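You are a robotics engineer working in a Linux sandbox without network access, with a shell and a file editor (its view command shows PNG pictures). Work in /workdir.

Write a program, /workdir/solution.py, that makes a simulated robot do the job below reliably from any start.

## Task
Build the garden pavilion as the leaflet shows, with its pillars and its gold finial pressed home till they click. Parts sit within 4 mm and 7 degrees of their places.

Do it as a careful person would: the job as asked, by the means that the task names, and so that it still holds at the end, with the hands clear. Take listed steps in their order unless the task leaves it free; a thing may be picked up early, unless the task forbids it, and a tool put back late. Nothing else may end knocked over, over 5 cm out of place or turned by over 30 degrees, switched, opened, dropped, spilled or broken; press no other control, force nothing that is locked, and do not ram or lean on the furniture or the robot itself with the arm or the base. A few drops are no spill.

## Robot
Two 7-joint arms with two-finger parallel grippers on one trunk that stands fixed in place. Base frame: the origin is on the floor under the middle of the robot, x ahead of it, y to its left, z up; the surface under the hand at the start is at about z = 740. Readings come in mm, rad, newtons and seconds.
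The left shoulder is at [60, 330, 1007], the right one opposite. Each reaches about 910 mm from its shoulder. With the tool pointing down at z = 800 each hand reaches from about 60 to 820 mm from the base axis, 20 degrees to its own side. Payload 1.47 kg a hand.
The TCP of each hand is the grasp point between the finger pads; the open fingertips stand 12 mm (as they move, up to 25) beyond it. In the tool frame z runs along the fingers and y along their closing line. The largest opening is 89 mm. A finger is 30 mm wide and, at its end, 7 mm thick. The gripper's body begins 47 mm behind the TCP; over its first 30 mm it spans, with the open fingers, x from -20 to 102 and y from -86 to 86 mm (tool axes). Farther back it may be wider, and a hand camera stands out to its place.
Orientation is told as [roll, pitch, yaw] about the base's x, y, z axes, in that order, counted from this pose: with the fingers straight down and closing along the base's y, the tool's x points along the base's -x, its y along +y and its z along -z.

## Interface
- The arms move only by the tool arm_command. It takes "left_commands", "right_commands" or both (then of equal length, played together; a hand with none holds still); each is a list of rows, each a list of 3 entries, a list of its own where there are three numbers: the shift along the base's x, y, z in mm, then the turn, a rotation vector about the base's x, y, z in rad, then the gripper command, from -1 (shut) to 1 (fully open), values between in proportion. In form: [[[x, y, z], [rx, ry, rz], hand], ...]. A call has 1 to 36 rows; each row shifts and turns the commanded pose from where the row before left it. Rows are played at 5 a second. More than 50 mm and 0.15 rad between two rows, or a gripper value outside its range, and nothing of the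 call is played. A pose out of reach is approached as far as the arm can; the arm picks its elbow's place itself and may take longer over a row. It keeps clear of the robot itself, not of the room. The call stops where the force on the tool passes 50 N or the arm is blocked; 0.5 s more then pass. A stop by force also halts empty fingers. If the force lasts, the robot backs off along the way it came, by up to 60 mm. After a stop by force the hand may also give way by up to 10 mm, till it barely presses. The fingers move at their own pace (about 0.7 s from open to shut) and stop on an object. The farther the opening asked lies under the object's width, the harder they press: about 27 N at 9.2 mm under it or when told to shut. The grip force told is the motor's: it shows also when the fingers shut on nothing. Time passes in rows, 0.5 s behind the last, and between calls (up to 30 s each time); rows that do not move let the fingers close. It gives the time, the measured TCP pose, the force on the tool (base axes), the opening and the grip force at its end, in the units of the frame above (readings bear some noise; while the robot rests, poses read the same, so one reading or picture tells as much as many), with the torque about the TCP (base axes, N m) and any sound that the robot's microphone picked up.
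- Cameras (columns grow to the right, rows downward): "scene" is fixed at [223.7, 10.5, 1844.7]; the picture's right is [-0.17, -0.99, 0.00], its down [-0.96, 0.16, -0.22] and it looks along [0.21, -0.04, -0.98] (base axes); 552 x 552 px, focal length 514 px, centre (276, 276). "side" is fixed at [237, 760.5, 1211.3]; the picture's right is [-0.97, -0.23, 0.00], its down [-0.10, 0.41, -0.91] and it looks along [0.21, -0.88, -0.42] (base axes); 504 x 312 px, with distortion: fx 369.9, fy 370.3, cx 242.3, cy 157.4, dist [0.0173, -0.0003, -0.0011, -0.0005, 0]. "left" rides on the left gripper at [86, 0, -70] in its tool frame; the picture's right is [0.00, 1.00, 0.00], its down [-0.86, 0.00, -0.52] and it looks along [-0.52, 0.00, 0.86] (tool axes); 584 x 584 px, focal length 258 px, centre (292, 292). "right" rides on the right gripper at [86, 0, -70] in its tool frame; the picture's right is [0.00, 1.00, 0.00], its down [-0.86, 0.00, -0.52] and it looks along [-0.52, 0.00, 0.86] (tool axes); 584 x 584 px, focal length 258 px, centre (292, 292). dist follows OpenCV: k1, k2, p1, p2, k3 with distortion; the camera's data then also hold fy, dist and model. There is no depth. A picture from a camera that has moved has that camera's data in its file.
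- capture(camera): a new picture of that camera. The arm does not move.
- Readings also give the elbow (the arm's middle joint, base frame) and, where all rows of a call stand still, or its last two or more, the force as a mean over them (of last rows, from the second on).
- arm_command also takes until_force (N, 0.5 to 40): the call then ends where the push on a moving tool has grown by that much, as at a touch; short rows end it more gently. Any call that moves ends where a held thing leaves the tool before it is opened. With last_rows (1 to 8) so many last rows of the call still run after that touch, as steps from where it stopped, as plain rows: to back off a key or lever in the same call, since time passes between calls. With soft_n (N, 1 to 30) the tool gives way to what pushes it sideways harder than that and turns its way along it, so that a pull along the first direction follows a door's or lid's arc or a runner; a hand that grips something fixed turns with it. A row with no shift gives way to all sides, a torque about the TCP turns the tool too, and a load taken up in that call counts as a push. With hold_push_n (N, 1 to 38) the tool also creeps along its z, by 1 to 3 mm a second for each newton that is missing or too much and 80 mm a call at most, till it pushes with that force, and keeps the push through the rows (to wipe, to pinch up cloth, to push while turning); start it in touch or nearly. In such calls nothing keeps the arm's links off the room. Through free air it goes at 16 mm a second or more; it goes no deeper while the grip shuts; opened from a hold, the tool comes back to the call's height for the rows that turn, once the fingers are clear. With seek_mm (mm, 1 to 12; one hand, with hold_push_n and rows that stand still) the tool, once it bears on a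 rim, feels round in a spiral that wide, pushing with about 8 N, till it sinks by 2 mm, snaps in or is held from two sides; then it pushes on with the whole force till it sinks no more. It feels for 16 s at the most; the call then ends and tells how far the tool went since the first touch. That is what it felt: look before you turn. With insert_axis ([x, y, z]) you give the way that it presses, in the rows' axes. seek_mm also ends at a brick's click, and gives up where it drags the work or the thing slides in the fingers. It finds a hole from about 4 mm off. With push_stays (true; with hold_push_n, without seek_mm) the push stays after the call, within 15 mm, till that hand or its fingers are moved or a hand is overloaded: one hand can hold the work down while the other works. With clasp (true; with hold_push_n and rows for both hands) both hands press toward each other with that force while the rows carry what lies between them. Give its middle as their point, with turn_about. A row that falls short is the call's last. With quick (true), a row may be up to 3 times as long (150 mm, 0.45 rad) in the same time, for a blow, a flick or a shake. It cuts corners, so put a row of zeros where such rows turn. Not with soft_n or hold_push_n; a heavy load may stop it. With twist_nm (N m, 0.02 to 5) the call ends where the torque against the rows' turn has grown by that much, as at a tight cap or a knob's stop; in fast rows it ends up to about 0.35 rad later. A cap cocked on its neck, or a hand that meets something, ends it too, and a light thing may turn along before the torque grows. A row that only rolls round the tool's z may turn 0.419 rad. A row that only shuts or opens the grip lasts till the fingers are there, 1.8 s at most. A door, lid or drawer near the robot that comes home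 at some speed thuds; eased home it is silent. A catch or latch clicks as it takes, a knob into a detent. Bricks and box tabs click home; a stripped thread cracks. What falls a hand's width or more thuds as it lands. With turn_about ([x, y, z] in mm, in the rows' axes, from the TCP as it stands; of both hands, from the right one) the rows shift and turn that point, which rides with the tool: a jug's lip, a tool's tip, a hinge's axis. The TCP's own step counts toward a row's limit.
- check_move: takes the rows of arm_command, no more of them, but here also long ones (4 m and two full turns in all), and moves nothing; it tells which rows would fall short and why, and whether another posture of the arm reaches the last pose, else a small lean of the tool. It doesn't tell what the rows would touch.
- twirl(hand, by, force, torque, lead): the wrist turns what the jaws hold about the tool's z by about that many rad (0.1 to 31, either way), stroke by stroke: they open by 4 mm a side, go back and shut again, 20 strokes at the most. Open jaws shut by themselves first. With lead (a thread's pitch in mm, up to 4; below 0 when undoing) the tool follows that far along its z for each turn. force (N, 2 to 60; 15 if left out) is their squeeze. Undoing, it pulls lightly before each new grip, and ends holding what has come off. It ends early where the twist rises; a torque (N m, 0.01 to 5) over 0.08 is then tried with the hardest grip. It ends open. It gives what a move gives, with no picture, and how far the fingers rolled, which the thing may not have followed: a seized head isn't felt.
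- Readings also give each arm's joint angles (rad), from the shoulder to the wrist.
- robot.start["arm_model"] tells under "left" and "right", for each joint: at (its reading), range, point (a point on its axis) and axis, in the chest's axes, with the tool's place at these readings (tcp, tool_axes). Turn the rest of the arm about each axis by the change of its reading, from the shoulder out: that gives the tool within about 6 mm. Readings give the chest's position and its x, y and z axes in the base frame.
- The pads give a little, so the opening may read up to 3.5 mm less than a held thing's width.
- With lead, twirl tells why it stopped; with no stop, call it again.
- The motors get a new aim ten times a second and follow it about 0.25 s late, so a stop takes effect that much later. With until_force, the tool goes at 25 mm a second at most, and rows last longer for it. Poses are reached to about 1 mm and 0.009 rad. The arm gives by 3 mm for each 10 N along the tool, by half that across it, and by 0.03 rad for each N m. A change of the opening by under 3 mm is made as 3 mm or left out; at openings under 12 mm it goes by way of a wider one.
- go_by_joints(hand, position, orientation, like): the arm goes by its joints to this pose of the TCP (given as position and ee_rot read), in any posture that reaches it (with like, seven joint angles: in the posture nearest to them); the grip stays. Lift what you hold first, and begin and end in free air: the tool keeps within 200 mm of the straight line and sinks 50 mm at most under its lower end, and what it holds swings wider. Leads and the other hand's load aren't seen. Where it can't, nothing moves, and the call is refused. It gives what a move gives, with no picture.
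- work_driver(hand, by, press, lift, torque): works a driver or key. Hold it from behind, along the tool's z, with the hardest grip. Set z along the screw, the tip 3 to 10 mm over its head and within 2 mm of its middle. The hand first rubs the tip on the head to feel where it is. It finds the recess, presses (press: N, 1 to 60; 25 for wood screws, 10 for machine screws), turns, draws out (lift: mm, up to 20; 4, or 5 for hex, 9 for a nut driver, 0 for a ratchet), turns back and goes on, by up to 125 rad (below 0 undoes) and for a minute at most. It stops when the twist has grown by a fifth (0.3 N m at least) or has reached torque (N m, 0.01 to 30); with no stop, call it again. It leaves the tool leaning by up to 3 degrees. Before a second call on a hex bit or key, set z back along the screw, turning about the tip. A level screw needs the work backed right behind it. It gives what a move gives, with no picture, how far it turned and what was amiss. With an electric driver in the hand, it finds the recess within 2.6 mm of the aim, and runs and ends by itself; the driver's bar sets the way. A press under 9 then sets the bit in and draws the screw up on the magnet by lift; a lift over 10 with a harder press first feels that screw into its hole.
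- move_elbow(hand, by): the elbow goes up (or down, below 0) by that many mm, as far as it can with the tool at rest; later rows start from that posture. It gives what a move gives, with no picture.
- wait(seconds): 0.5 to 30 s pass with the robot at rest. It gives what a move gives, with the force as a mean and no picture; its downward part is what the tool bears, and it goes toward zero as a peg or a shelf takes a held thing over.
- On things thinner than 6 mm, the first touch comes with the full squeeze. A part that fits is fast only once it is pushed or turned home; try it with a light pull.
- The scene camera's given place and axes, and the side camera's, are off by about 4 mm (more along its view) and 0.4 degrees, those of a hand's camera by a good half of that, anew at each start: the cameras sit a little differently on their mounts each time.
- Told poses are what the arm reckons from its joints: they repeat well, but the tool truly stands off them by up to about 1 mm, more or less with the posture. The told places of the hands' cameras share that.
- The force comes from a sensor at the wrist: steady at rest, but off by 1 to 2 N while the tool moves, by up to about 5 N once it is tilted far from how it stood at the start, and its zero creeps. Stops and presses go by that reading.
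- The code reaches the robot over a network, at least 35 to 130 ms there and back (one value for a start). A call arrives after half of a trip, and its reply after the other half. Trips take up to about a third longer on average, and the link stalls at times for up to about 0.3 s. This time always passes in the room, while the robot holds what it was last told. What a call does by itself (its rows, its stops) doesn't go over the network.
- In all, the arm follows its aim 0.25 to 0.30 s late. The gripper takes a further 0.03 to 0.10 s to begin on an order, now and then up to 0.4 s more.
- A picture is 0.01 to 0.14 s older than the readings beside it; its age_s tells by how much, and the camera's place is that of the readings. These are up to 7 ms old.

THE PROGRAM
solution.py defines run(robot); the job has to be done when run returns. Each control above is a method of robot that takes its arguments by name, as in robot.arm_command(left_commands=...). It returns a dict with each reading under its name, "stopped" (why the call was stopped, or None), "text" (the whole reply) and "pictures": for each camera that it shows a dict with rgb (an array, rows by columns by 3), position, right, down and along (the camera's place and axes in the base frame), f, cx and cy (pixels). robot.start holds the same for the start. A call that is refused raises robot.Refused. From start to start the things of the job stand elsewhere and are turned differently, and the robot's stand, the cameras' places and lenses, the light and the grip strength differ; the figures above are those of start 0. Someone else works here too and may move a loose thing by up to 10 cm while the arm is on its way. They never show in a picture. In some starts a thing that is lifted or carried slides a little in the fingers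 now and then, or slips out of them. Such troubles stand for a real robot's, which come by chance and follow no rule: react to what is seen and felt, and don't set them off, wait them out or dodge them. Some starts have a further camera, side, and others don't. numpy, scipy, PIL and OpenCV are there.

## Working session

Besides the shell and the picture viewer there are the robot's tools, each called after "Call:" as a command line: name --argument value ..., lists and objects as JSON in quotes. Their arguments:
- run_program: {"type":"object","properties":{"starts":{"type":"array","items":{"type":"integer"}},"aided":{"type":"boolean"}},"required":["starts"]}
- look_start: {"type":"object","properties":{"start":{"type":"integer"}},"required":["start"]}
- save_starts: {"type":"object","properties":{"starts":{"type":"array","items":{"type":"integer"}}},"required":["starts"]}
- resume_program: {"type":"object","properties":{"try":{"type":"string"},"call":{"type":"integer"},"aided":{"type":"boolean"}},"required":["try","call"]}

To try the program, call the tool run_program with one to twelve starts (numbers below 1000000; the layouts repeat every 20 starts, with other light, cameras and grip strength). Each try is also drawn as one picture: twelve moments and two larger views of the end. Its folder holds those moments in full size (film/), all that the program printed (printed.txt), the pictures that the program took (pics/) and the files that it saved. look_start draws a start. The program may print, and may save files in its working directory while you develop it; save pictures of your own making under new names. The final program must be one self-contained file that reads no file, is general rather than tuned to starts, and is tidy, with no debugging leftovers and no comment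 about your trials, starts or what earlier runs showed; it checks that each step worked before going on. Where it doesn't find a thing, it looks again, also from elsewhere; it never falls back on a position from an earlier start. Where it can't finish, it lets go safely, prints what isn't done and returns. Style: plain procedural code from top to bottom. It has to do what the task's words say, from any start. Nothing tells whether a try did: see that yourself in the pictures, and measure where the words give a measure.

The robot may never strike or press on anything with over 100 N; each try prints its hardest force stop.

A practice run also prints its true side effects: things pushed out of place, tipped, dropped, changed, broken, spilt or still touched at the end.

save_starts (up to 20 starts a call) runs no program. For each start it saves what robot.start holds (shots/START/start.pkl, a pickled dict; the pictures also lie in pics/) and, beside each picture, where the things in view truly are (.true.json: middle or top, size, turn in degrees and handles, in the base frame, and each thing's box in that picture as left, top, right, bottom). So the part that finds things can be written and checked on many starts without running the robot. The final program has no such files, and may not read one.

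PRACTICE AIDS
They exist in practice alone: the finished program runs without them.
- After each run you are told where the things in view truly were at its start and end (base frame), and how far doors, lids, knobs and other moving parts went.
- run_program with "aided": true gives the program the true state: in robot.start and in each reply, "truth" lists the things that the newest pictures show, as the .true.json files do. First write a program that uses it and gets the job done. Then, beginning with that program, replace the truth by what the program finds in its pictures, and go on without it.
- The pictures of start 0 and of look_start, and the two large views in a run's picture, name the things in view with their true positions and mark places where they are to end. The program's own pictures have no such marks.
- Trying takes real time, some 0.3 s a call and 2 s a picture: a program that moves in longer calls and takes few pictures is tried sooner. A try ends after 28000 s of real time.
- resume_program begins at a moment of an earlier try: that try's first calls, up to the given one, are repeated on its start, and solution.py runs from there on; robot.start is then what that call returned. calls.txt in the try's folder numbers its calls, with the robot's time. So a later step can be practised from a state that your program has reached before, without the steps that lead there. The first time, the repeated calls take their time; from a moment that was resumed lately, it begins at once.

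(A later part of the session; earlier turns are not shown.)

```bash
cd /workdir && cat src/30_vision* src/40_motion*
```

```text
# ---------------------------------------------------------------- pictures


def project(view, points):
    """Pixels of points in the base frame; those behind the camera land far outside the picture."""
    local = apply(inv(view.camera), points)
    return local[..., :2] / np.maximum(local[..., 2:], 1e-3) * view.f + view.centre


def sample(image, pixels, method=cv2.INTER_LINEAR):
    pixels = np.clip(pixels, -9, 9999).astype(np.float32)
    return cv2.remap(image, pixels[..., 0], pixels[..., 1], method)


def colour_map(view, colour):
    """For each pixel, from 0 to 1, how well it has the colour; "even" stands for any colour without edges."""
    if colour not in view.maps:
        rgb = (cv2.GaussianBlur(view.rgb.astype(np.float32), (0, 0), 0.6) + 4) / (view.hand.grey + 4)
        rg, gb, tone = np.log(rgb[..., 0] / rgb[..., 1]), np.log(rgb[..., 1] / rgb[..., 2]), np.log(rgb.sum(2))
        view.maps = {name: value.astype(np.float32) for name, value in dict(
            grey=ramp(np.hypot(rg, gb), 0.2, 0.12) * ramp(rgb[..., 1], 0.25, 0.4),
            gold=ramp(gb - 1.7 * rg, 0.06, 0.2) * ramp(rg, 0, 0.08),
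            red=ramp(rg - gb, 0.03, 0.25) * ramp(rg, 0.15, 0.3),
            green=ramp(rg, -0.08, -0.2) * ramp(gb + 0.5 * rg, 0, 0.06),
            teal=ramp(rg, -0.05, -0.15) * ramp(gb + 0.5 * rg, 0.1, 0.03) * ramp(gb, -0.15, -0.05),
            blue=ramp(gb, -0.1, -0.25),
            even=ramp(ndimage.gaussian_gradient_magnitude(tone, 1), 0.2, 0)).items()}
    return view.maps[colour]


def in_sight(view, points, own):
    """Which points show in the picture, clear of the hand and of all parts but the own ones."""
    pixels = project(view, points)
    seen = (pixels.min(1) > 6) & (pixels[:, 0] < view.rgb.shape[1] - 7) & (pixels[:, 1] < view.rgb.shape[0] - 7)
    holds_it = any(part is view.load for part in own)
    screens = [(fingers(view.opening) + PALM, view.tool, 0.4 if holds_it else 1.5)]
    eye = view.camera[:3, 3]
    rays = (points - eye) / norm(points - eye, axis=1)[:, None]
    for part in job.parts:
        pose = view.tool @ view.load_pose if part is view.load else part.pose
        middle = apply(pose, part.kind.middle) - eye
        in_line = middle @ middle - (rays @ middle).max() ** 2 < (part.kind.radius + 6) ** 2
        if in_line and not any(part is other for other in own):
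            screens.append((part.kind.solids, pose, 6 if "roof" in part.name else 1))
    for shapes, pose, margin in screens:
        back = inv(pose)
        seen[seen] = ~hidden_by(shapes, apply(back, points[seen]), apply(back, eye), margin)
    return seen


def visible_edges(view, group):
    """Points on the visible edges of a group of (part, pose), their pixels and their normals there."""
    eye = view.camera[:3, 3]
    points, tangents = [], []
    for part, pose in group:
        for shape in part.kind.edges:
            p, t = outline(shape, apply(inv(pose), eye))
            points.append(apply(pose, p))
            tangents.append(t @ pose[:3, :3].T)
    points, tangents = np.vstack(points), np.vstack(tangents)
    seen = in_sight(view, points, [part for part, _ in group])
    for part, pose in group:
        seen[seen] = ~hidden_by(part.kind.solids, apply(inv(pose), points[seen]), apply(inv(pose), eye), -0.05)
    points, tangents = points[seen], tangents[seen]
    pixels = project(view, points)
    along = project(view, points + 1e-3 * tangents) - pixels
    return points, pixels, along[:, ::-1] * (1, -1) / (norm(along, axis=1)[:, None] + 1e-12)


def edge_profiles(view, pixels, normals, span):
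    """Across each edge, in half pixels: the offsets, the slope of the light and its contrast."""
    offsets = np.arange(-span - 1, span + 1.1, 0.5)
    line = pixels[:, None] + offsets[:, None] * normals[:, None]
    along = (normals[:, ::-1] * (1, -1))[:, None]
    light = sum(sample(view.light, line + k * along, cv2.INTER_CUBIC) for k in (-1, 0, 1)) / 3
    tone = np.maximum(light, 0.002) ** 0.45
    return offsets[1:-1], norm(light[:, 2:] - light[:, :-2], axis=2), norm(tone[:, 2:] - tone[:, :-2], axis=2)


def nearest_edges(view, pixels, normals, span):
    """How far along each normal the picture shows an edge, and how plain that is (0 to 1)."""
    offsets, slope, contrast = edge_profiles(view, pixels, normals, span)
    before, here, after, offsets = slope[:, :-2], slope[:, 1:-1], slope[:, 2:], offsets[1:-1]
    peaks = ((here > before) & (here >= after)) * contrast[:, 1:-1]
    best = np.arange(len(pixels)), (np.sqrt(peaks) * np.exp(-(offsets / span) ** 2)).argmax(1)
    between = (after - before)[best] / np.maximum((2 * here - before - after)[best], 1e-9)
    return offsets[best[1]] + 0.25 * np.clip(between, -1, 1), ramp(peaks[best], 0.012, 0.05)


def edge_motion(view, points, pixels, normals, about):
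    """How far each edge moves along its normal with a shift and turn of the points in the frame about."""
    arms = points - about[:3, 3]
    moves = [np.broadcast_to(axis, points.shape) for axis in about[:3, :3].T]
    moves += [np.cross(axis, arms) for axis in about[:3, :3].T]
    return np.array([((project(view, points + 1e-4 * m) - pixels) * normals).sum(1) * 1e4 for m in moves]).T


def robust_step(motion, offsets, weights, so_far, doubt, tolerance):
    """The change of the unknowns that puts most edges where they are seen, held back by the doubt."""
    step = np.zeros(len(doubt))
    for _ in range(6):
        w = weights / (1 + ((offsets - motion @ step) / tolerance) ** 2) ** 2
        step = np.linalg.solve(motion.T @ (motion * w[:, None]) + np.diag(doubt ** -2.0),
                               motion.T @ (w * offsets) - so_far / doubt ** 2)
    return step


def search_step(motion, contrast, so_far, doubt):
    """The change, within the doubt, that brings the most contrast under the edges."""
    contrast = ndimage.gaussian_filter1d(np.sqrt(np.minimum(contrast, 0.2)), 1.2, axis=1)
    contrast[:, [0, -1]] = contrast.mean(1)[:, None]
    rows, width = np.arange(len(contrast)), contrast.shape[1]
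    steps = np.vstack([0 * doubt, job.random.normal(size=(1200, 6)) * doubt - so_far])
    for spread in (0.4, 0.2, 0.1, 0.05, 0):
        columns = np.clip(np.rint(2 * steps @ motion.T) + width // 2, 0, width - 1).astype(int)
        score = contrast[rows, columns].mean(1) - 0.002 * (((steps + so_far) / doubt) ** 2).sum(1)
        best = steps[np.argsort(-score)[:15]]
        steps = np.vstack([best, np.repeat(best, 25, 0) + job.random.normal(size=(375, 6)) * doubt * spread])
    return steps[0]


def fit(group, views, doubt, axes=np.eye(4)):
    """Moves a group of (part, pose) as one onto the edges in the views.

    doubt tells how far the pose may be off along and about the axes. Returns the first part's
    new pose and the share of the edges that were found where they belong (nan if none is in sight).
    """
    doubt = np.array(doubt, float)
    part, pose = group[0]
    about = shifted(axes, apply(pose, part.kind.middle) - axes[:3, 3])
    near = min(norm(view.camera[:3, 3] - about[:3, 3]) / view.f for view in views)
    wide = int(np.clip(2.5 * (doubt[:3].max() + doubt[3:].max() * part.kind.radius) / near, 3, 24))
    change, share = np.zeros(6), 0.0
    for span in [wide, wide // 2 + 2] * (wide > 3) + [2.5, 2, 2, 2]:
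        moved = about @ frame(change[:3], change[3:]) @ inv(about)
        motion, found = [], []
        for view in views:
            points, pixels, normals = visible_edges(view, [(p, moved @ T) for p, T in group])
            if len(points) > 5:
                motion.append(edge_motion(view, points, pixels, normals, moved @ about))
                found.append(edge_profiles(view, pixels, normals, span)[2] if span > 3
                             else np.column_stack(nearest_edges(view, pixels, normals, span)))
        if not found:
            return pose, np.nan
        motion, found = np.vstack(motion), np.vstack(found)
        if span > 3:
            some = job.random.permutation(len(found))[:500]
            change += search_step(motion[some], found[some], change, doubt)
        else:
            offsets, plain = found.T
            step = robust_step(motion, offsets, plain * min(4, 400 / len(plain)), change, doubt, span / 3)
            share = np.mean((np.abs(offsets - motion @ step) < 0.75) * plain)
            change += step
    result = about @ frame(change[:3], change[3:]) @ inv(about) @ pose
    dev_fit(group, views, doubt, axes, result, share, change)  #DEV
    return result, share


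def seen_at(part, pose, view, weight=(1, 1)):
    """The share of a part's edges that the view shows at this pose, weighted for upright and level ones."""
    _, pixels, normals = visible_edges(view, [(part, pose)])
    if len(pixels) < 12:
        return np.nan
    offsets, plain = nearest_edges(view, pixels, normals, 2)
    return np.average((np.abs(offsets) < 0.9) * plain, weights=normals ** 2 @ weight)


def colour_share(part, pose, views):
    """The share of the part's painted surface that shows its colour."""
    points = apply(pose, part.kind.inside)
    values = [sample(colour_map(view, part.kind.colour), project(view, points)[None])[0][in_sight(view, points, [part])]
              for view in views]
    values = np.concatenate(values)
    return values.mean() if len(values) > 5 else 0.0


VOXEL = 2.0


def clear_of_hand(view):
    """A mask of the pixels that the hand leaves free."""
    if view.free is None:
        rows, columns = view.rgb.shape[:2]
        pixels = np.stack(np.meshgrid(np.arange(1.5, columns, 4), np.arange(1.5, rows, 4)), -1)
        rays = np.c_[(pixels.reshape(-1, 2) - view.centre) / view.f, np.ones(pixels.size // 2)]
        covered = hidden_by(fingers(view.opening) + PALM, apply(MOUNT, 400 * rays), MOUNT[:3, 3], 2)
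        view.free = cv2.resize(1 - covered.reshape(pixels.shape[:2]).astype(np.float32), (columns, rows))
    return view.free


def carve(colour, views, corner, size):
    """A grid (z, y, x) that tells how far the views agree that the colour fills each voxel."""
    layers = [np.dstack([colour_map(view, colour) * clear_of_hand(view), clear_of_hand(view)]) for view in views]
    grid = np.zeros(size[::-1], np.float32)
    for k in range(size[2]):
        total = 0
        for view, layer in zip(views, layers):
            back = inv(view.camera)
            lens = np.array([[view.f, 0, view.centre[0]], [0, view.f, view.centre[1]], [0, 0, 1]])
            plane = lens @ np.c_[back[:3, :2] * VOXEL, apply(back, corner + k * VOXEL * UP)]
            total = total + cv2.warpPerspective(layer, plane, tuple(size[:2]),
                                                flags=cv2.INTER_LINEAR | cv2.WARP_INVERSE_MAP)
        grid[k] = (total[..., 0] / np.maximum(total[..., 1], 2)) ** 2
    return grid


def standing_points(leave_out=None):
    """Points on all known parts but one."""
    points = [apply(part.pose, part.kind.points) for part in job.parts if part is not leave_out]
    return np.vstack(points + [[0, 0, job.bench]])


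def cells(points):
    """Where points lie in a height map."""
    return tuple(np.clip(np.rint(points[:, :2] / 8).astype(int) + 150, 0, 299).T)


def height_map(points, floor):
    tops = np.full((300, 300), float(floor))
    np.maximum.at(tops, cells(points), points[:, 2])
    return tops


def best_pose(kind, rest, grid, corner, seeds, ground):
    """The pose near the seeds that fills the grid best, and its score. With no ground to rest on, it may lie askew."""
    lying = frame(turn=rest) @ frame(-kind.middle)
    eyes = np.array([(a, b, 3) for a, b in CORNERS]) @ lying[:3, :3] * 1e4
    always_on_it = np.all([hidden_by(kind.solids, kind.around, eye, 0) | hidden_by(kind.solids, kind.around, -eye, 0)
                           for eye in eyes], axis=0)
    inside, around = apply(lying, kind.inside), apply(lying, kind.around[~always_on_it][:120])
    depth = -apply(lying, kind.points)[:, 2].min()
    spread = np.array([kind.radius / 4, kind.radius / 8, 8, 0.3, 0.3, 0.15]) * (ground is None or (1, 1, 0, 0, 0, 1))

    def filled(points):
        index = ((turns @ points.T + (places - corner)[..., None]) / VOXEL + 0.5).astype(int)
        return grid.take(np.ravel_multi_index(tuple(index.swapaxes(0, 1)[::-1]), grid.shape, mode="clip")).mean(1)

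    def scored():
        if ground is not None:
            places[:, 2] = ground[cells(places)] + depth
        return filled(inside) - filled(around)

    turns = Rotation.from_euler("xyz", np.c_[job.random.normal(size=(1200, 2)) * spread[3:5],
                                             job.random.uniform(-PI, PI, 1200)]).as_matrix()
    places = corner + VOXEL * job.random.choice(seeds, 1200) - (turns * job.random.choice(inside, (1200, 1))).sum(2)
    scores = scored()
    for k, kept in enumerate((40, 30, 20, 12, 8, 6, 4, 3, 2, 1)):
        parents = np.repeat(np.argsort(-scores)[:kept], 16)
        noise = job.random.normal(size=(16 * kept, 6)) * job.random.integers(2, size=(16 * kept, 6)) * spread * 0.75 ** k
        noise[::16] = 0
        places = places[parents] + (turns[parents] * noise[:, None, :3]).sum(2)
        turns = turns[parents] @ Rotation.from_rotvec(noise[:, 3:]).as_matrix()
        scores = scored()
        best = 16 * np.arange(kept) + scores.reshape(kept, 16).argmax(1)
        places, turns, scores = places[best], turns[best], scores[best]
    return frame(places[0], Rotation.from_matrix(turns[0]).as_rotvec()) @ lying, scores[0]


def new_part(name, pose):
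    return Record(name=name, kind=KIT[name], pose=pose, built=False, strayed=False, share=1.0, bumps=[])


def middle_of(part):
    return apply(part.pose, part.kind.middle)


def guesses(names, views, centre, radius, aloft):
    """Yields, for each unexplained patch of their one colour round the centre, the (part, score) that may be there.

    They rest level on what is known, or lie askew anywhere up to aloft mm above the bench.
    """
    def erase(part, margin):
        local = apply(inv(part.pose), corner + VOXEL * full)
        near = np.flatnonzero(norm(local - part.kind.middle, axis=1) < part.kind.radius + margin)
        grid[tuple(full[near[gap_to(part.kind.solids, local[near]) < margin]].T[::-1])] = 0

    colour = KIT[names[0]].colour
    corner = np.array([centre[0] - radius, centre[1] - radius, job.bench - 6])
    ground = height_map(standing_points(), job.bench + 4)
    grid = carve(colour, views, corner, [int(2 * radius / VOXEL)] * 2 + [int(max(aloft, 112) / VOXEL)])
    full, erased = np.argwhere(grid > 0.5)[:, ::-1], 0
    labels = ndimage.label(ndimage.binary_dilation(grid.max(0) > 0.5, iterations=2))[0][full[:, 1], full[:, 0]]
    for label in np.unique(labels):
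        seeds = full[labels == label]
        known, tries = len(job.parts), 0
        while tries < 2 + len(job.parts) - known:
            for part in job.parts[erased:]:
                erase(part, 12 if "roof" in part.name else 7 if part.kind.colour == colour else 3)
            erased, tries = len(job.parts), tries + 1
            seeds = seeds[grid[tuple(seeds.T[::-1])] > 0]
            if len(seeds) < 50:
                break
            tried = [(name, *best_pose(KIT[name], rest, grid, corner, seeds, floor))
                     for name in names for rest in KIT[name].rests for floor in [ground] + [None, None] * bool(aloft)]
            best = max(score for _, _, score in tried)
            if best < 0.28:
                break
            yield [(new_part(name, pose), score) for name, pose, score in tried if score > 0.7 * best]


def overlaps(part):
    points = apply(part.pose, part.kind.inside)
    return any(np.mean(gap_to(other.kind.solids, apply(inv(other.pose), points)) < 1) > 0.25 for other in job.parts)


def find(names, views, centre, strayed):
    """Adds to the known parts all others of these kinds that the views show. Strayed ones may lie any way."""
    tilt, aloft = (0.06, standing_points()[:, 2].max() - job.bench + 45) if strayed else (0.015, 0)
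    for colour in ("teal", "grey", "blue", "green", "red", "gold"):
        alike = [name for name in names if KIT[name].colour == colour]
        for rivals in guesses(alike, views, centre, 280, aloft) if alike else ():
            checked = []
            for part, score in rivals:
                if not overlaps(part):
                    part.pose, part.share = fit([(part, part.pose)], views, (1.5, 1.5, 3, tilt, tilt, 0.04))
                    part.strayed = strayed
                    if part.share > 0.6:
                        checked.append((part.share + score / 2, part))
            if checked:
                job.parts.append(max(checked, key=lambda entry: entry[0])[1])
                note("found", job.parts[-1].name, job.parts[-1].share, job.parts[-1].pose[:3, 3], round(lean(job.parts[-1].pose) / DEG), "NOTE" * strayed)  #DEV


# ---------------------------------------------------------------- moving and looking

LONGEST = 640  # the farthest that a wrist is taken from its shoulder
HEADROOM = 25  # kept between whatever travels and whatever stands


def new_hand(name, side):
    shoulder = np.add(job.robot.start["chest position"], job.robot.start["arm_model"][name]["point"][0])
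    return Record(name=name, side=side, shoulder=shoulder, bias=np.zeros(3), lens=np.eye(4), grip=WIDEST,
                  grey=np.array([156.0, 150.0, 132.0]), load=None, load_pose=None, parked=False)


def listen(reply):
    job.clicked |= any(sound in str(reply.get("heard")) for sound in ("snap", "click"))
    return reply


def keep(reply):
    """Takes over the readings of a reply."""
    for hand in job.hands:
        hand.told, angles, hand.force, hand.joints, hand.opening = (
            np.array(reply[f"{hand.name}_{key}"], float)
            for key in ("position", "ee_rot", "contact_force", "joint angles", "opening"))
        hand.pose = frame(hand.told + hand.bias, Rotation.from_euler("xyz", angles).as_rotvec()) @ DOWN
    return listen(reply)


def check_load(hand):
    if hand.load and hand.opening < 0.4 * hand.width:
        part, hand.load = hand.load, None
        part.pose = hand.pose @ hand.load_pose
        lose(part)
        raise Trouble(f"the {part.name} slipped out of the fingers")


def play(hand, poses, start=None, **options):
    """Takes the tool through the poses, one a row, and lets it settle. Returns the last reply."""
    grip = float(np.clip(2 * hand.grip / WIDEST - 1, -1, 1))
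    poses = [hand.pose if start is None else start, *poses, poses[-1]]
    rows = [[(b[:3, 3] - a[:3, 3]).tolist(), turn_between(a, b).tolist(), grip] for a, b in zip(poses, poses[1:])]
    for first in range(0, len(rows), 36):
        reply = keep(job.robot.arm_command(**{f"{hand.name}_commands": rows[first:first + 36]}, **options))
        dev_call(hand, reply, poses[min(first + 36, len(rows))], len(rows[first:first + 36]), options)  #DEV
        if reply["stopped"]:
            break
    hand.command = hand.pose if reply["stopped"] else placed(
        poses[-1] @ inv(poses[0]) @ hand.command, hand.command[:3, 3] + poses[-1][:3, 3] - poses[0][:3, 3])
    check_load(hand)
    return reply


def line(start, end, step):
    """Poses from the start (left out) to the end, at most step mm apart."""
    shift, turn = end[:3, 3] - start[:3, 3], turn_between(start, end)
    n = int(max(norm(shift) / step, norm(turn) / 0.14)) + 1
    return [placed(frame(turn=turn * k / n) @ start, start[:3, 3] + shift * k / n) for k in range(1, n + 1)]


def slide(hand, pose, step=10):
    return play(hand, line(hand.pose, pose, step))


def feel(hand, pose, step=4, force=4):
    """Goes toward the pose till something is touched. Tells whether it was."""
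    return bool(play(hand, line(hand.pose, pose, step), until_force=force)["stopped"])


def set_grip(hand, opening):
    hand.grip = min(opening, WIDEST)
    play(hand, [hand.pose])


def stretch(hand, poses):
    """How far the wrist is from the shoulder when the tool has these poses."""
    axis = poses[..., :3, 2]
    flange = poses[..., :3, 3] - 247 * axis - hand.shoulder
    along = (flange * axis).sum(-1)
    return np.hypot(along, np.sqrt((flange ** 2).sum(-1) - along ** 2) - 76)


def outward(hand, poses):
    return heading((poses[..., :3, 3] - hand.shoulder).T).T


def swing(hand, poses):
    """How far the wrist is rolled from its middle, where the camera faces the shoulder."""
    return wrap(heading(poses[..., :3, 1].T).T + PI / 2 - outward(hand, poses))


def present_swing(hand):
    rolled = hand.side * hand.joints[6]
    return rolled + wrap(swing(hand, hand.pose) - rolled)


def within_reach(hand, pose):
    while stretch(hand, pose) > LONGEST:
        pose = shifted(pose, -2 * bearing(outward(hand, pose)))
    return pose


def safe_heights(hand, poses):
    """For each pose, the height at which the hand and its load clear the known parts."""
    tops = ndimage.maximum_filter(height_map(standing_points(hand.load), job.bench + 15), 5) + HEADROOM
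    body = skin(fingers(hand.grip) + fingers(hand.opening) + PALM + [CAMERA_BODY], 12)
    if hand.load:
        body = np.vstack([body, apply(hand.load_pose, hand.load.kind.points)])
    bodies = [apply(pose, body) for pose in poses]
    return np.array([pose[2, 3] + (tops[cells(points)] - points[:, 2]).max() for pose, points in zip(poses, bodies)])


def hop(hand, pose, roll):
    """A short way by the joints, with the elbow upright. Long ways by rows let it wander to the joints' stops."""
    like = [-hand.side * outward(hand, pose), 0, 0, 2, 0, 1.3, hand.side * roll]
    angles = Rotation.from_matrix((pose @ DOWN)[:3, :3]).as_euler("xyz")
    before = hand.joints  #DEV
    try:
        reply = keep(job.robot.go_by_joints(hand=hand.name, position=(pose[:3, 3] - hand.bias).tolist(),
                                            orientation=angles.tolist(), like=np.array(like).tolist()))
    except job.robot.Refused:
        DEV.calls += 1; note("REFUSED", __import__("sys").exc_info()[1])  #DEV
        return play(hand, line(hand.pose, pose, 40))
    dev_call(hand, reply, pose, 0, dev_sag(hand, before))  #DEV
    hand.command = hand.pose
    check_load(hand)
    return reply


def fly(hand, goal):
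    """Goes up, over all that is in the way, and down toward the goal as far as there is headroom."""
    def check(reply, pose):
        if reply["stopped"] or norm(hand.pose[:3, 3] - pose[:3, 3]) > 12 or norm(turn_between(hand.pose, pose)) > 0.08:
            raise Trouble(f"the {hand.name} hand did not arrive")

    start, goal = hand.pose, within_reach(hand, goal)
    rolls = present_swing(hand), swing(hand, goal)
    spin = rolls[1] + outward(hand, goal) - rolls[0] - outward(hand, start)
    tilt, shift = turn_between(start, yawed(-spin) @ goal), goal[:3, 3] - start[:3, 3]
    n = int(max(norm(shift[:2]) / 170, abs(spin) / 2, norm(tilt) / 0.6)) + 1
    path = [placed(yawed(u * spin) @ frame(turn=u * tilt) @ start, start[:3, 3] + u * shift)
            for u in np.linspace(0, 1, 12 * n + 1)]
    safe = safe_heights(hand, path)
    heights = np.maximum(np.linspace(start[2, 3], goal[2, 3], n + 1), ndimage.maximum_filter1d(safe, 25)[::12])
    corners = [within_reach(hand, raised(pose, z - pose[2, 3])) for pose, z in zip(path[::12], heights)]
    end = within_reach(hand, raised(goal, max(0, safe[-1] - goal[2, 3])))
    if heights[0] > start[2, 3] + 3:
        check(slide(hand, corners[0], 20), corners[0])
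    for corner, roll in zip(corners[1:], np.linspace(*rolls, n + 1)[1:]):
        check(hop(hand, corner, roll), corner)
    if heights[-1] > end[2, 3] + 3:
        check(slide(hand, end, 30), end)


def pointing(hand, spot, roll=0, tilt=0):
    """The tool at the spot, pointing down, with this swing of the wrist; a tilt lifts the camera."""
    return yawed(heading(spot - hand.shoulder) + roll + PI, spot) @ DOWN @ frame(turn=(0, tilt, 0))


def park(hand):
    if not hand.parked:
        fly(hand, pointing(hand, np.array([330, 540 * hand.side, job.bench + 290])))
        hand.parked = True


def travel(hand, goal):
    for other in job.hands:
        if other is not hand:
            park(other)
    hand.parked = False
    fly(hand, goal)


def look(hand):
    """A new view from the hand's camera. It also tells the hand's pose more finely than the readings."""
    picture = listen(job.robot.capture(camera=hand.name))["pictures"][hand.name]
    told = np.eye(4)
    told[:3] = np.column_stack([picture[key] for key in ("right", "down", "along", "position")])
    told[:3, :3] = Rotation.from_matrix(told[:3, :3]).as_matrix()
    DEV.track.append((DEV.calls, hand.name, hand.command, hand.pose, told @ inv(MOUNT), hand.told))  #DEV
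    hand.pose = told @ inv(MOUNT)
    hand.bias = hand.pose[:3, 3] - hand.told
    rgb = np.asarray(picture["rgb"], np.uint8)
    view = Record(hand=hand, tool=hand.pose, camera=told @ hand.lens, f=picture["f"], rgb=rgb,
                  centre=np.array([picture["cx"], picture["cy"]]) - 0.5, light=(rgb.astype(np.float32) / 255) ** 2.2,
                  maps={}, free=None, opening=hand.opening, load=hand.load, load_pose=hand.load_pose)
    dev_view(view)  #DEV
    return view
```

```bash
cd /workdir && cat src/50_survey* src/60_plan*
```

```text
# ---------------------------------------------------------------- finding the terrace and the parts


def look_round(hand, centre, height=270, radius=140, tilts=(0, 0, 0, 0), aside=0):
    """Views of a spot on the bench from all sides, one for each tilt, by turns to its left and right."""
    points = standing_points()
    height = max(height, points[norm((points - centre)[:, :2], axis=1) < 150, 2].max(initial=0) - job.bench + 130)
    centre = np.array([centre[0], centre[1], job.bench + height])
    rolls = np.linspace(1, -1, len(tilts)) * np.copysign(130 * DEG, present_swing(hand))
    views = []
    for roll, tilt in zip(rolls, tilts):
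        pose = pointing(hand, centre, roll, tilt)
        eye = centre + (radius - height * np.tan(tilt)) * bearing(heading(pose[:3, 0])) + aside * pose[:3, 1]
        aside = -aside
        travel(hand, placed(pose, eye - pose[:3, :3] @ MOUNT[:3, 3]))
        views.append(look(hand))
    return views


def hand_for(spot):
    """The hand that gets to a spot most easily."""
    return min(job.hands, key=lambda hand: max(stretch(hand, pointing(hand, spot)), 560) + hand.parked)


def building():
    """The terrace and what is built on it, as (part, pose)."""
    return [(part, part.pose) for part in job.parts if part.built]


def move_building(pose):
    motion = pose @ inv(job.terrace.pose)
    for part, _ in building():
        part.pose = motion @ part.pose


def find_building(hand):
    """Looks over the bench till it sees the terrace, or the large roof once that hides it."""
    mark = next((part for part, _ in building() if part.name == "large roof"), job.terrace)
    for aside in (0, 200, -200):
        spot = mark.pose[:3, 3] + (0, aside, 0)
        views = look_round(hand, spot, 380, 150)
        known, job.parts = job.parts, [part for part in job.parts if not part.built]
        rough = [max(rivals, key=lambda rival: rival[1]) for rivals in
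                 guesses([mark.name], views, spot, 320, 0 if mark is job.terrace else 200)]
        job.parts, tried = known, []
        for (guess, _), quarter in product(sorted(rough, key=lambda entry: -entry[1])[:4], range(4)):
            there = yawed(heading(guess.pose[:3, 0]) + quarter * PI / 2, [*guess.pose[:2, 3], mark.pose[2, 3]])
            group = [(part, there @ inv(mark.pose) @ pose) for part, pose in building()]
            share = np.mean([fit(group, [view], (4, 4, 2, 0.003, 0.003, 0.03))[1] for view in views[::2]])
            note("  terrace?", share, group[0][1][:3, 3], heading(group[0][1][:3, 0]) / DEG)  #DEV
            if share > 0.55:
                tried.append((share, group[0][1]))
        if tried:
            return move_building(max(tried, key=lambda entry: entry[0])[1])
    raise Trouble(f"the {mark.name} is not to be seen")


def calibrate(hand):
    """Finds how the hand's camera truly sits on its mount and how it renders the terrace's grey."""
    terrace = job.terrace
    views = look_round(hand, terrace.pose[:3, 3], 240, 70, np.array([0, 25, 0, 0, 25, 0]) * DEG, 80)
    marks = np.array([(a * 60, b * 60, DECK) for a, b in CORNERS])
    seen = []
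    for view in views:
        pose, share = fit([(terrace, terrace.pose)], [view], (4, 4, 3, 0.006, 0.006, 0.015))
        if share > 0.5:
            seen.append((view, project(view, apply(pose, marks))))
    if len(seen) < 5:
        raise Trouble(f"the {hand.name} camera does not show the terrace")

    def misfit(x):
        points = apply(terrace.pose @ yawed(x[9], x[6:9]), marks)
        errors = [project(Record(camera=view.camera @ frame(x[:3], x[3:6]), f=view.f, centre=view.centre), points)
                  - pixels for view, pixels in seen]
        return np.r_[np.ravel(errors), 0.1 * x[:3], 50 * x[3:6]]

    x = least_squares(misfit, np.zeros(10), x_scale="jac").x
    note("calibrated", hand.name, x[:3], x[3:6] * 1000, x[6:9], misfit(x).std())  #DEV
    if misfit(x).std() > 0.6:
        raise Trouble(f"the {hand.name} camera's views of the terrace disagree")
    hand.lens = hand.lens @ frame(x[:3], x[3:6])
    terrace.pose = terrace.pose @ yawed(x[9], x[6:9])
    job.bench = terrace.pose[2, 3]
    floor = apply(terrace.pose, skin([box(35, 35, (DECK, DECK))], 8))
    hand.grey = np.median(np.vstack([sample(view.rgb, project(view, floor)[None])[0] for view in views]), axis=0)


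def loose(name):
    return [part for part in job.parts if part.name == name and not part.built]


def wanted(name):
    """How many places for this kind of part are still empty."""
    return sum(place.name == name and not place.part for place in job.places)


def forget(part):
    job.parts = [other for other in job.parts if other is not part]


def lose(part):
    """Forgets a part, and notes where to look for it first."""
    forget(part)
    job.last_seen[part.name] = middle_of(part)


def survey(hand, spot, strayed=False):
    """Looks round a spot, checks the loose parts known there and finds the missing ones."""
    views = look_round(hand, spot)
    for part in job.parts:
        if not part.built and norm((middle_of(part) - spot)[:2]) < 200:
            part.pose, part.share = fit([(part, part.pose)], views, (1.5, 1.5, 1, 0.01, 0.01, 0.02))
            if not part.share > 0.55:
                note("gone", part.name, part.share)  #DEV
                lose(part)
    find([name for name in KIT if len(loose(name)) < wanted(name)], views, spot, strayed)
    for name in KIT:
        for part in sorted(loose(name), key=lambda part: -part.share)[wanted(name):]:
            forget(part)


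def search(name):
    """Looks for missing parts of this kind, first where one was last seen and then all over the bench."""
    spots = [job.last_seen[name]] if name in job.last_seen else []
    spots += [job.terrace.pose[:3, 3] + (x, y, 0) for x in (0, -120) for y in (290, -290, 0, 540, -480)]
    for spot in spots:
        if len(loose(name)) < wanted(name):
            note("search", name, spot)  #DEV
            survey(hand_for(spot), spot, strayed=True)
    if not loose(name):
        raise Trouble(f"no {name} is to be seen")


def next_places():
    """The empty places of the leaflet's next step."""
    empty = [place for place in job.places if not place.part]
    return [place for place in empty if place.name == empty[0].name]


def check_place(place, views):
    """Counts a place as filled if the views show its part in it."""
    goal = goal_of(place)
    part = new_part(place.name, goal)
    part.pose, share = fit([(part, goal)], views, (1, 1, 1, 0.004, 0.004, 0.015))
    off, turned = norm(middle_of(part) - apply(goal, part.kind.middle)), norm(turn_between(goal, part.pose))
    note("check", part.name, share, colour_share(part, part.pose, views), middle_of(part) - apply(goal, part.kind.middle), turned / DEG)  #DEV
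    if share > 0.55 and share + colour_share(part, part.pose, views) > 1.1 and off < 3 + 2 * (place.name in SHOULDERS) and turned < 4 * DEG:
        part.built, place.part = True, part
        job.parts.append(part)


def inspect():
    """Follows the building if it has been moved, and checks which places are filled."""
    for again in (False, True):
        hand = hand_for(job.terrace.pose[:3, 3])
        if again:
            find_building(hand)
        views = look_round(hand, job.terrace.pose[:3, 3])
        pose, share = fit(building(), views, (4, 4, 1, 0.002, 0.002, 0.04))
        note("NOTE inspect", share, pose[:3, 3] - job.terrace.pose[:3, 3], turn_between(job.terrace.pose, pose) / DEG)  #DEV
        if share > 0.55:
            break
    else:
        raise Trouble("the pavilion does not look as it should")
    move_building(pose)
    for place in job.places:
        if place.part and not place.clicked:
            share = fit([(place.part, place.part.pose)], views, (0.5, 0.5, 0.5, 0.004, 0.004, 0.004))[1]
            note("  inspected", place.name, share, colour_share(place.part, place.part.pose, views), "NOTE" * bool(share < 0.5))  #DEV
            if share < 0.4 and colour_share(place.part, place.part.pose, views) < 1.1 - 2 * share:
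                lose(place.part)
                place.part = None
    for place in next_places():
        check_place(place, views)


def bare_spots(part, rest, views):
    """Poses for a part that rests this way on even wood near the terrace, and a cost for each."""
    corner = np.array([job.depth[0] - 100, middle_of(part)[1] - 300, job.bench + 3])
    size = [int((np.ptp(job.depth) + 200) / VOXEL), int(600 / VOXEL), 1]
    even = ndimage.minimum_filter(carve("even", views, corner, size)[0].T, 11, mode="constant")
    lying = frame(turn=rest) @ frame(-part.kind.middle)
    lying = raised(lying, job.bench + TRAY - apply(lying, part.kind.points)[:, 2].min())
    spots = job.random.uniform((job.depth[0], corner[1] + 70, -PI), (job.depth[1], corner[1] + 530, PI), (4000, 3))
    poses = np.array([yawed(yaw, (x, y, 0)) @ lying for x, y, yaw in spots])
    ground, costs = height_map(standing_points(part), 0), []
    for pose in poses:
        points = apply(pose, part.kind.inside)
        unevenness = 1 - even[tuple(((points - corner)[:, :2] / VOXEL).astype(int).clip(0, np.subtract(size[:2], 1)).T)].min()
        costs.append(30 * unevenness + 30 * ground[cells(points)].any() + norm((pose - job.terrace.pose)[:2, 3]) / 200)
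    best = np.argsort(costs)[:120]
    return poses[best], np.array(costs)[best]


# ---------------------------------------------------------------- planning

PLAY = 10  # the fingers open this much wider than a part


def leaflet():
    """The places of the parts, in the terrace's frame and in the leaflet's order, each with what bears it."""
    def place(name, x, y, z, yaw=0, on=()):
        return Record(name=name, pose=yawed(yaw, (x, y, z)), on=list(on), part=None, clicked=False, presses=0)

    table = place("table", 0, 0, DECK)
    pillars = {(a, b): place("pillar", a * BAY, b * BAY, DECK) for a, b in CORNERS}
    railings = [place("railing", BAY, 0, DECK, PI / 2)] + [place("railing", 0, b * BAY, DECK) for b in SIDES]
    capitals = [place("capital", a * BAY, b * BAY, 109, on=[pillars[a, b]]) for a, b in CORNERS]
    blue = [place("blue beam", 0, b * BAY, 121, on=[pillars[a, b] for a in SIDES]) for b in SIDES]
    green = [place("green beam", a * BAY, 0, 132, PI / 2, [pillars[a, b] for b in SIDES]) for a in SIDES]
    large = place("large roof", 0, 0, 124, on=blue + green)
    storey = place("window storey", 0, 0, 174.4, on=[large])
    small = place("small roof", 0, 0, 195.4, on=[storey])
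    finial = place("finial", 0, 0, 248.4, on=[small])
    return [table, *pillars.values(), *railings, *capitals, *blue, *green, large, storey, small, finial]


def goal_of(place):
    """Where a place truly is, given where the parts that bear it stand."""
    if not place.on:
        return job.terrace.pose @ place.pose
    mouth = KIT[place.name].gates[-1][0] * UP
    poses = [under.part.pose @ inv(under.pose) @ place.pose for under in place.on]
    goal = job.terrace.pose @ place.pose
    if KIT[place.on[0].name].folds:
        goal = goal @ yawed(np.mean([turn_between(goal, pose)[2] for pose in poses]))
    return placed(goal, np.mean([apply(pose, mouth) for pose in poses], axis=0)) @ frame(-mouth)


def likenesses(kind):
    """The turns that leave a part looking the same."""
    turns = [yawed(a) for a in np.linspace(0, 2 * PI, kind.folds or 24, endpoint=False)]
    flip = frame(kind.middle, (PI, 0, 0)) @ frame(-kind.middle)
    return np.array(turns + [flip @ turn for turn in turns if kind.flips])


def holds(grips):
    """Yields the ways to use the grips: the tool's pose in the part's frame, the width between the fingers and a cost.

    A shy hold has the part nearer to the end of the pads, or to one of their corners.
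    """
    for way in grips:
        for along, tilt in product({0, way.span, -way.span}, np.arange(-180, 180, 7.5) * DEG):
            pose = frame((along, 0, way.height), way.turn) @ DOWN @ frame(turn=(0, tilt, 0))
            for shy, corner in [(0, 0), *product((0.2, 0.4, 0.6, 0.7, 0.8, 0.9, 1), (0, 1, -1))]:
                pad = np.array([14 * corner * shy, 0, fingertip(way.width) - way.depth * (1 - shy)])
                yield pose @ frame(-pad), way.width, bool(along) + shy * (5 + abs(corner)) + 8 * max(shy - 0.4, 0)


def strain(hand, poses, rise):
    """How awkward these poses of the tool are for an arm that also has to rise from them.

    The hand never leans far toward the back of the bench, where the leaflet stands.
    """
    far = stretch(hand, poses + frame(rise * UP) - np.eye(4))
    roll = np.abs(swing(hand, poses))
    slant = np.arccos(np.clip(-poses[..., 2, 2], -1, 1))
    cost = 4 * ramp(far, 580, LONGEST) ** 2 + 3 * ramp(roll, 0, 140 * DEG) ** 4 + 0.1 * roll
    cost += slant / (10 * DEG) * np.where(poses[..., 2, 0] < -0.1, 3, 1) + 10 * np.abs(poses[..., 2, 1])
    possible = (far < LONGEST) & (roll < 140 * DEG) & (slant < 63 * DEG) & (poses[..., 0, 2] > -0.3)
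    return np.where(possible, cost + 4 * ramp(far, 260, 200) * ramp(slant, 0, 0.5), np.inf)


def crowding(pose, width, obstacles, floor):
    """A cost for how near the open hand comes to the obstacles; endless where it would touch them or the floor."""
    def lowest(shapes):
        return pose[2, 3] + min(pose[2, :3] @ shape["mid"] - np.abs(pose[2, :3]) @ shape["half"] for shape in shapes)

    body = PALM + [CAMERA_BODY]
    if lowest(body) < job.bench + 14 or lowest(fingers(width)) < floor + 1:
        return np.inf
    local = apply(inv(pose), obstacles)
    near = (local[:, 2] < 40) & (np.abs(local[:, :2]).max(1) < 120)
    gap = gap_to(fingers(min(width + PLAY, WIDEST)) + body, local[near]).min(initial=99)
    return 4 * ramp(gap, 10, 2) ** 2 if gap > 1.5 else np.inf


def standing_pose(part):
    """The part's pose, with a lean taken out that is too slight to be true."""
    return levelled(part.pose, part.kind.grips[0].height * UP) if lean(part.pose) < 2 * DEG else part.pose


def plan(part, grips, goals, goal_costs):
    """The best way to take a part to one of the goals.

    Tells its cost, the hand, its hold and width, and the part's pose at the start and at the goal.
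    """
    def rise(pose):
        points = apply(pose, kind.points)
        beside = obstacles[gap_to(kind.solids, apply(inv(pose), obstacles * (1, 1, 0) + points[:, 2].mean() * UP)) < 12]
        return max(beside[:, 2].max(initial=0) - points[:, 2].min(), 10) + HEADROOM

    def cheapest(poses, costs, floor, limit):
        checked = set()
        while (k := costs.argmin()) not in checked and costs[k] < limit:
            costs[k] += crowding(poses[k] @ hold, width, obstacles, floor)
            checked.add(k)
        return k, costs[k]

    kind, obstacles, turns = part.kind, standing_points(part), likenesses(part.kind)
    starts, ends = standing_pose(part) @ turns, np.concatenate([goal @ turns for goal in goals])
    rises = rise(starts[0]), rise(ends[0])
    floors = [min(apply(pose, kind.points)[:, 2].min(), job.bench + TRAY + 2) for pose in (starts[0], ends[0])]
    ways = [way for way in holds(grips) if max((poses[:, 2] @ way[0][:, 2]).min() for poses in (starts, ends)) < -0.45]
    best = Record(cost=np.inf)
    for hand in sorted(job.hands, key=lambda hand: hand.parked) if ways else ():
        whim = 0.6 * hand.parked + job.random.uniform(0, max(job.setbacks - 2, 0), len(turns))
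        taking = strain(hand, np.array([starts @ way[0] for way in ways]), rises[0]) + whim + [[way[2]] for way in ways]
        for (hold, width, _), first in sorted(zip(ways, taking), key=lambda entry: entry[1].min()):
            if first.min() >= best.cost:
                break
            second = strain(hand, ends @ hold, rises[1]) + np.repeat(goal_costs, len(turns))
            if first.min() + second.min() < best.cost:
                start, cost = cheapest(starts, first, floors[0], best.cost - second.min())
                end, more = cheapest(ends, second, floors[1], best.cost - cost if cost < best.cost else 0)
                if cost + more < best.cost:
                    turn = turns[end % len(turns)]
                    best = Record(cost=cost + more, hand=hand, hold=turn @ hold, width=width,
                                  start=starts[start] @ inv(turn), goal=goals[end // len(turns)])
    return best
```

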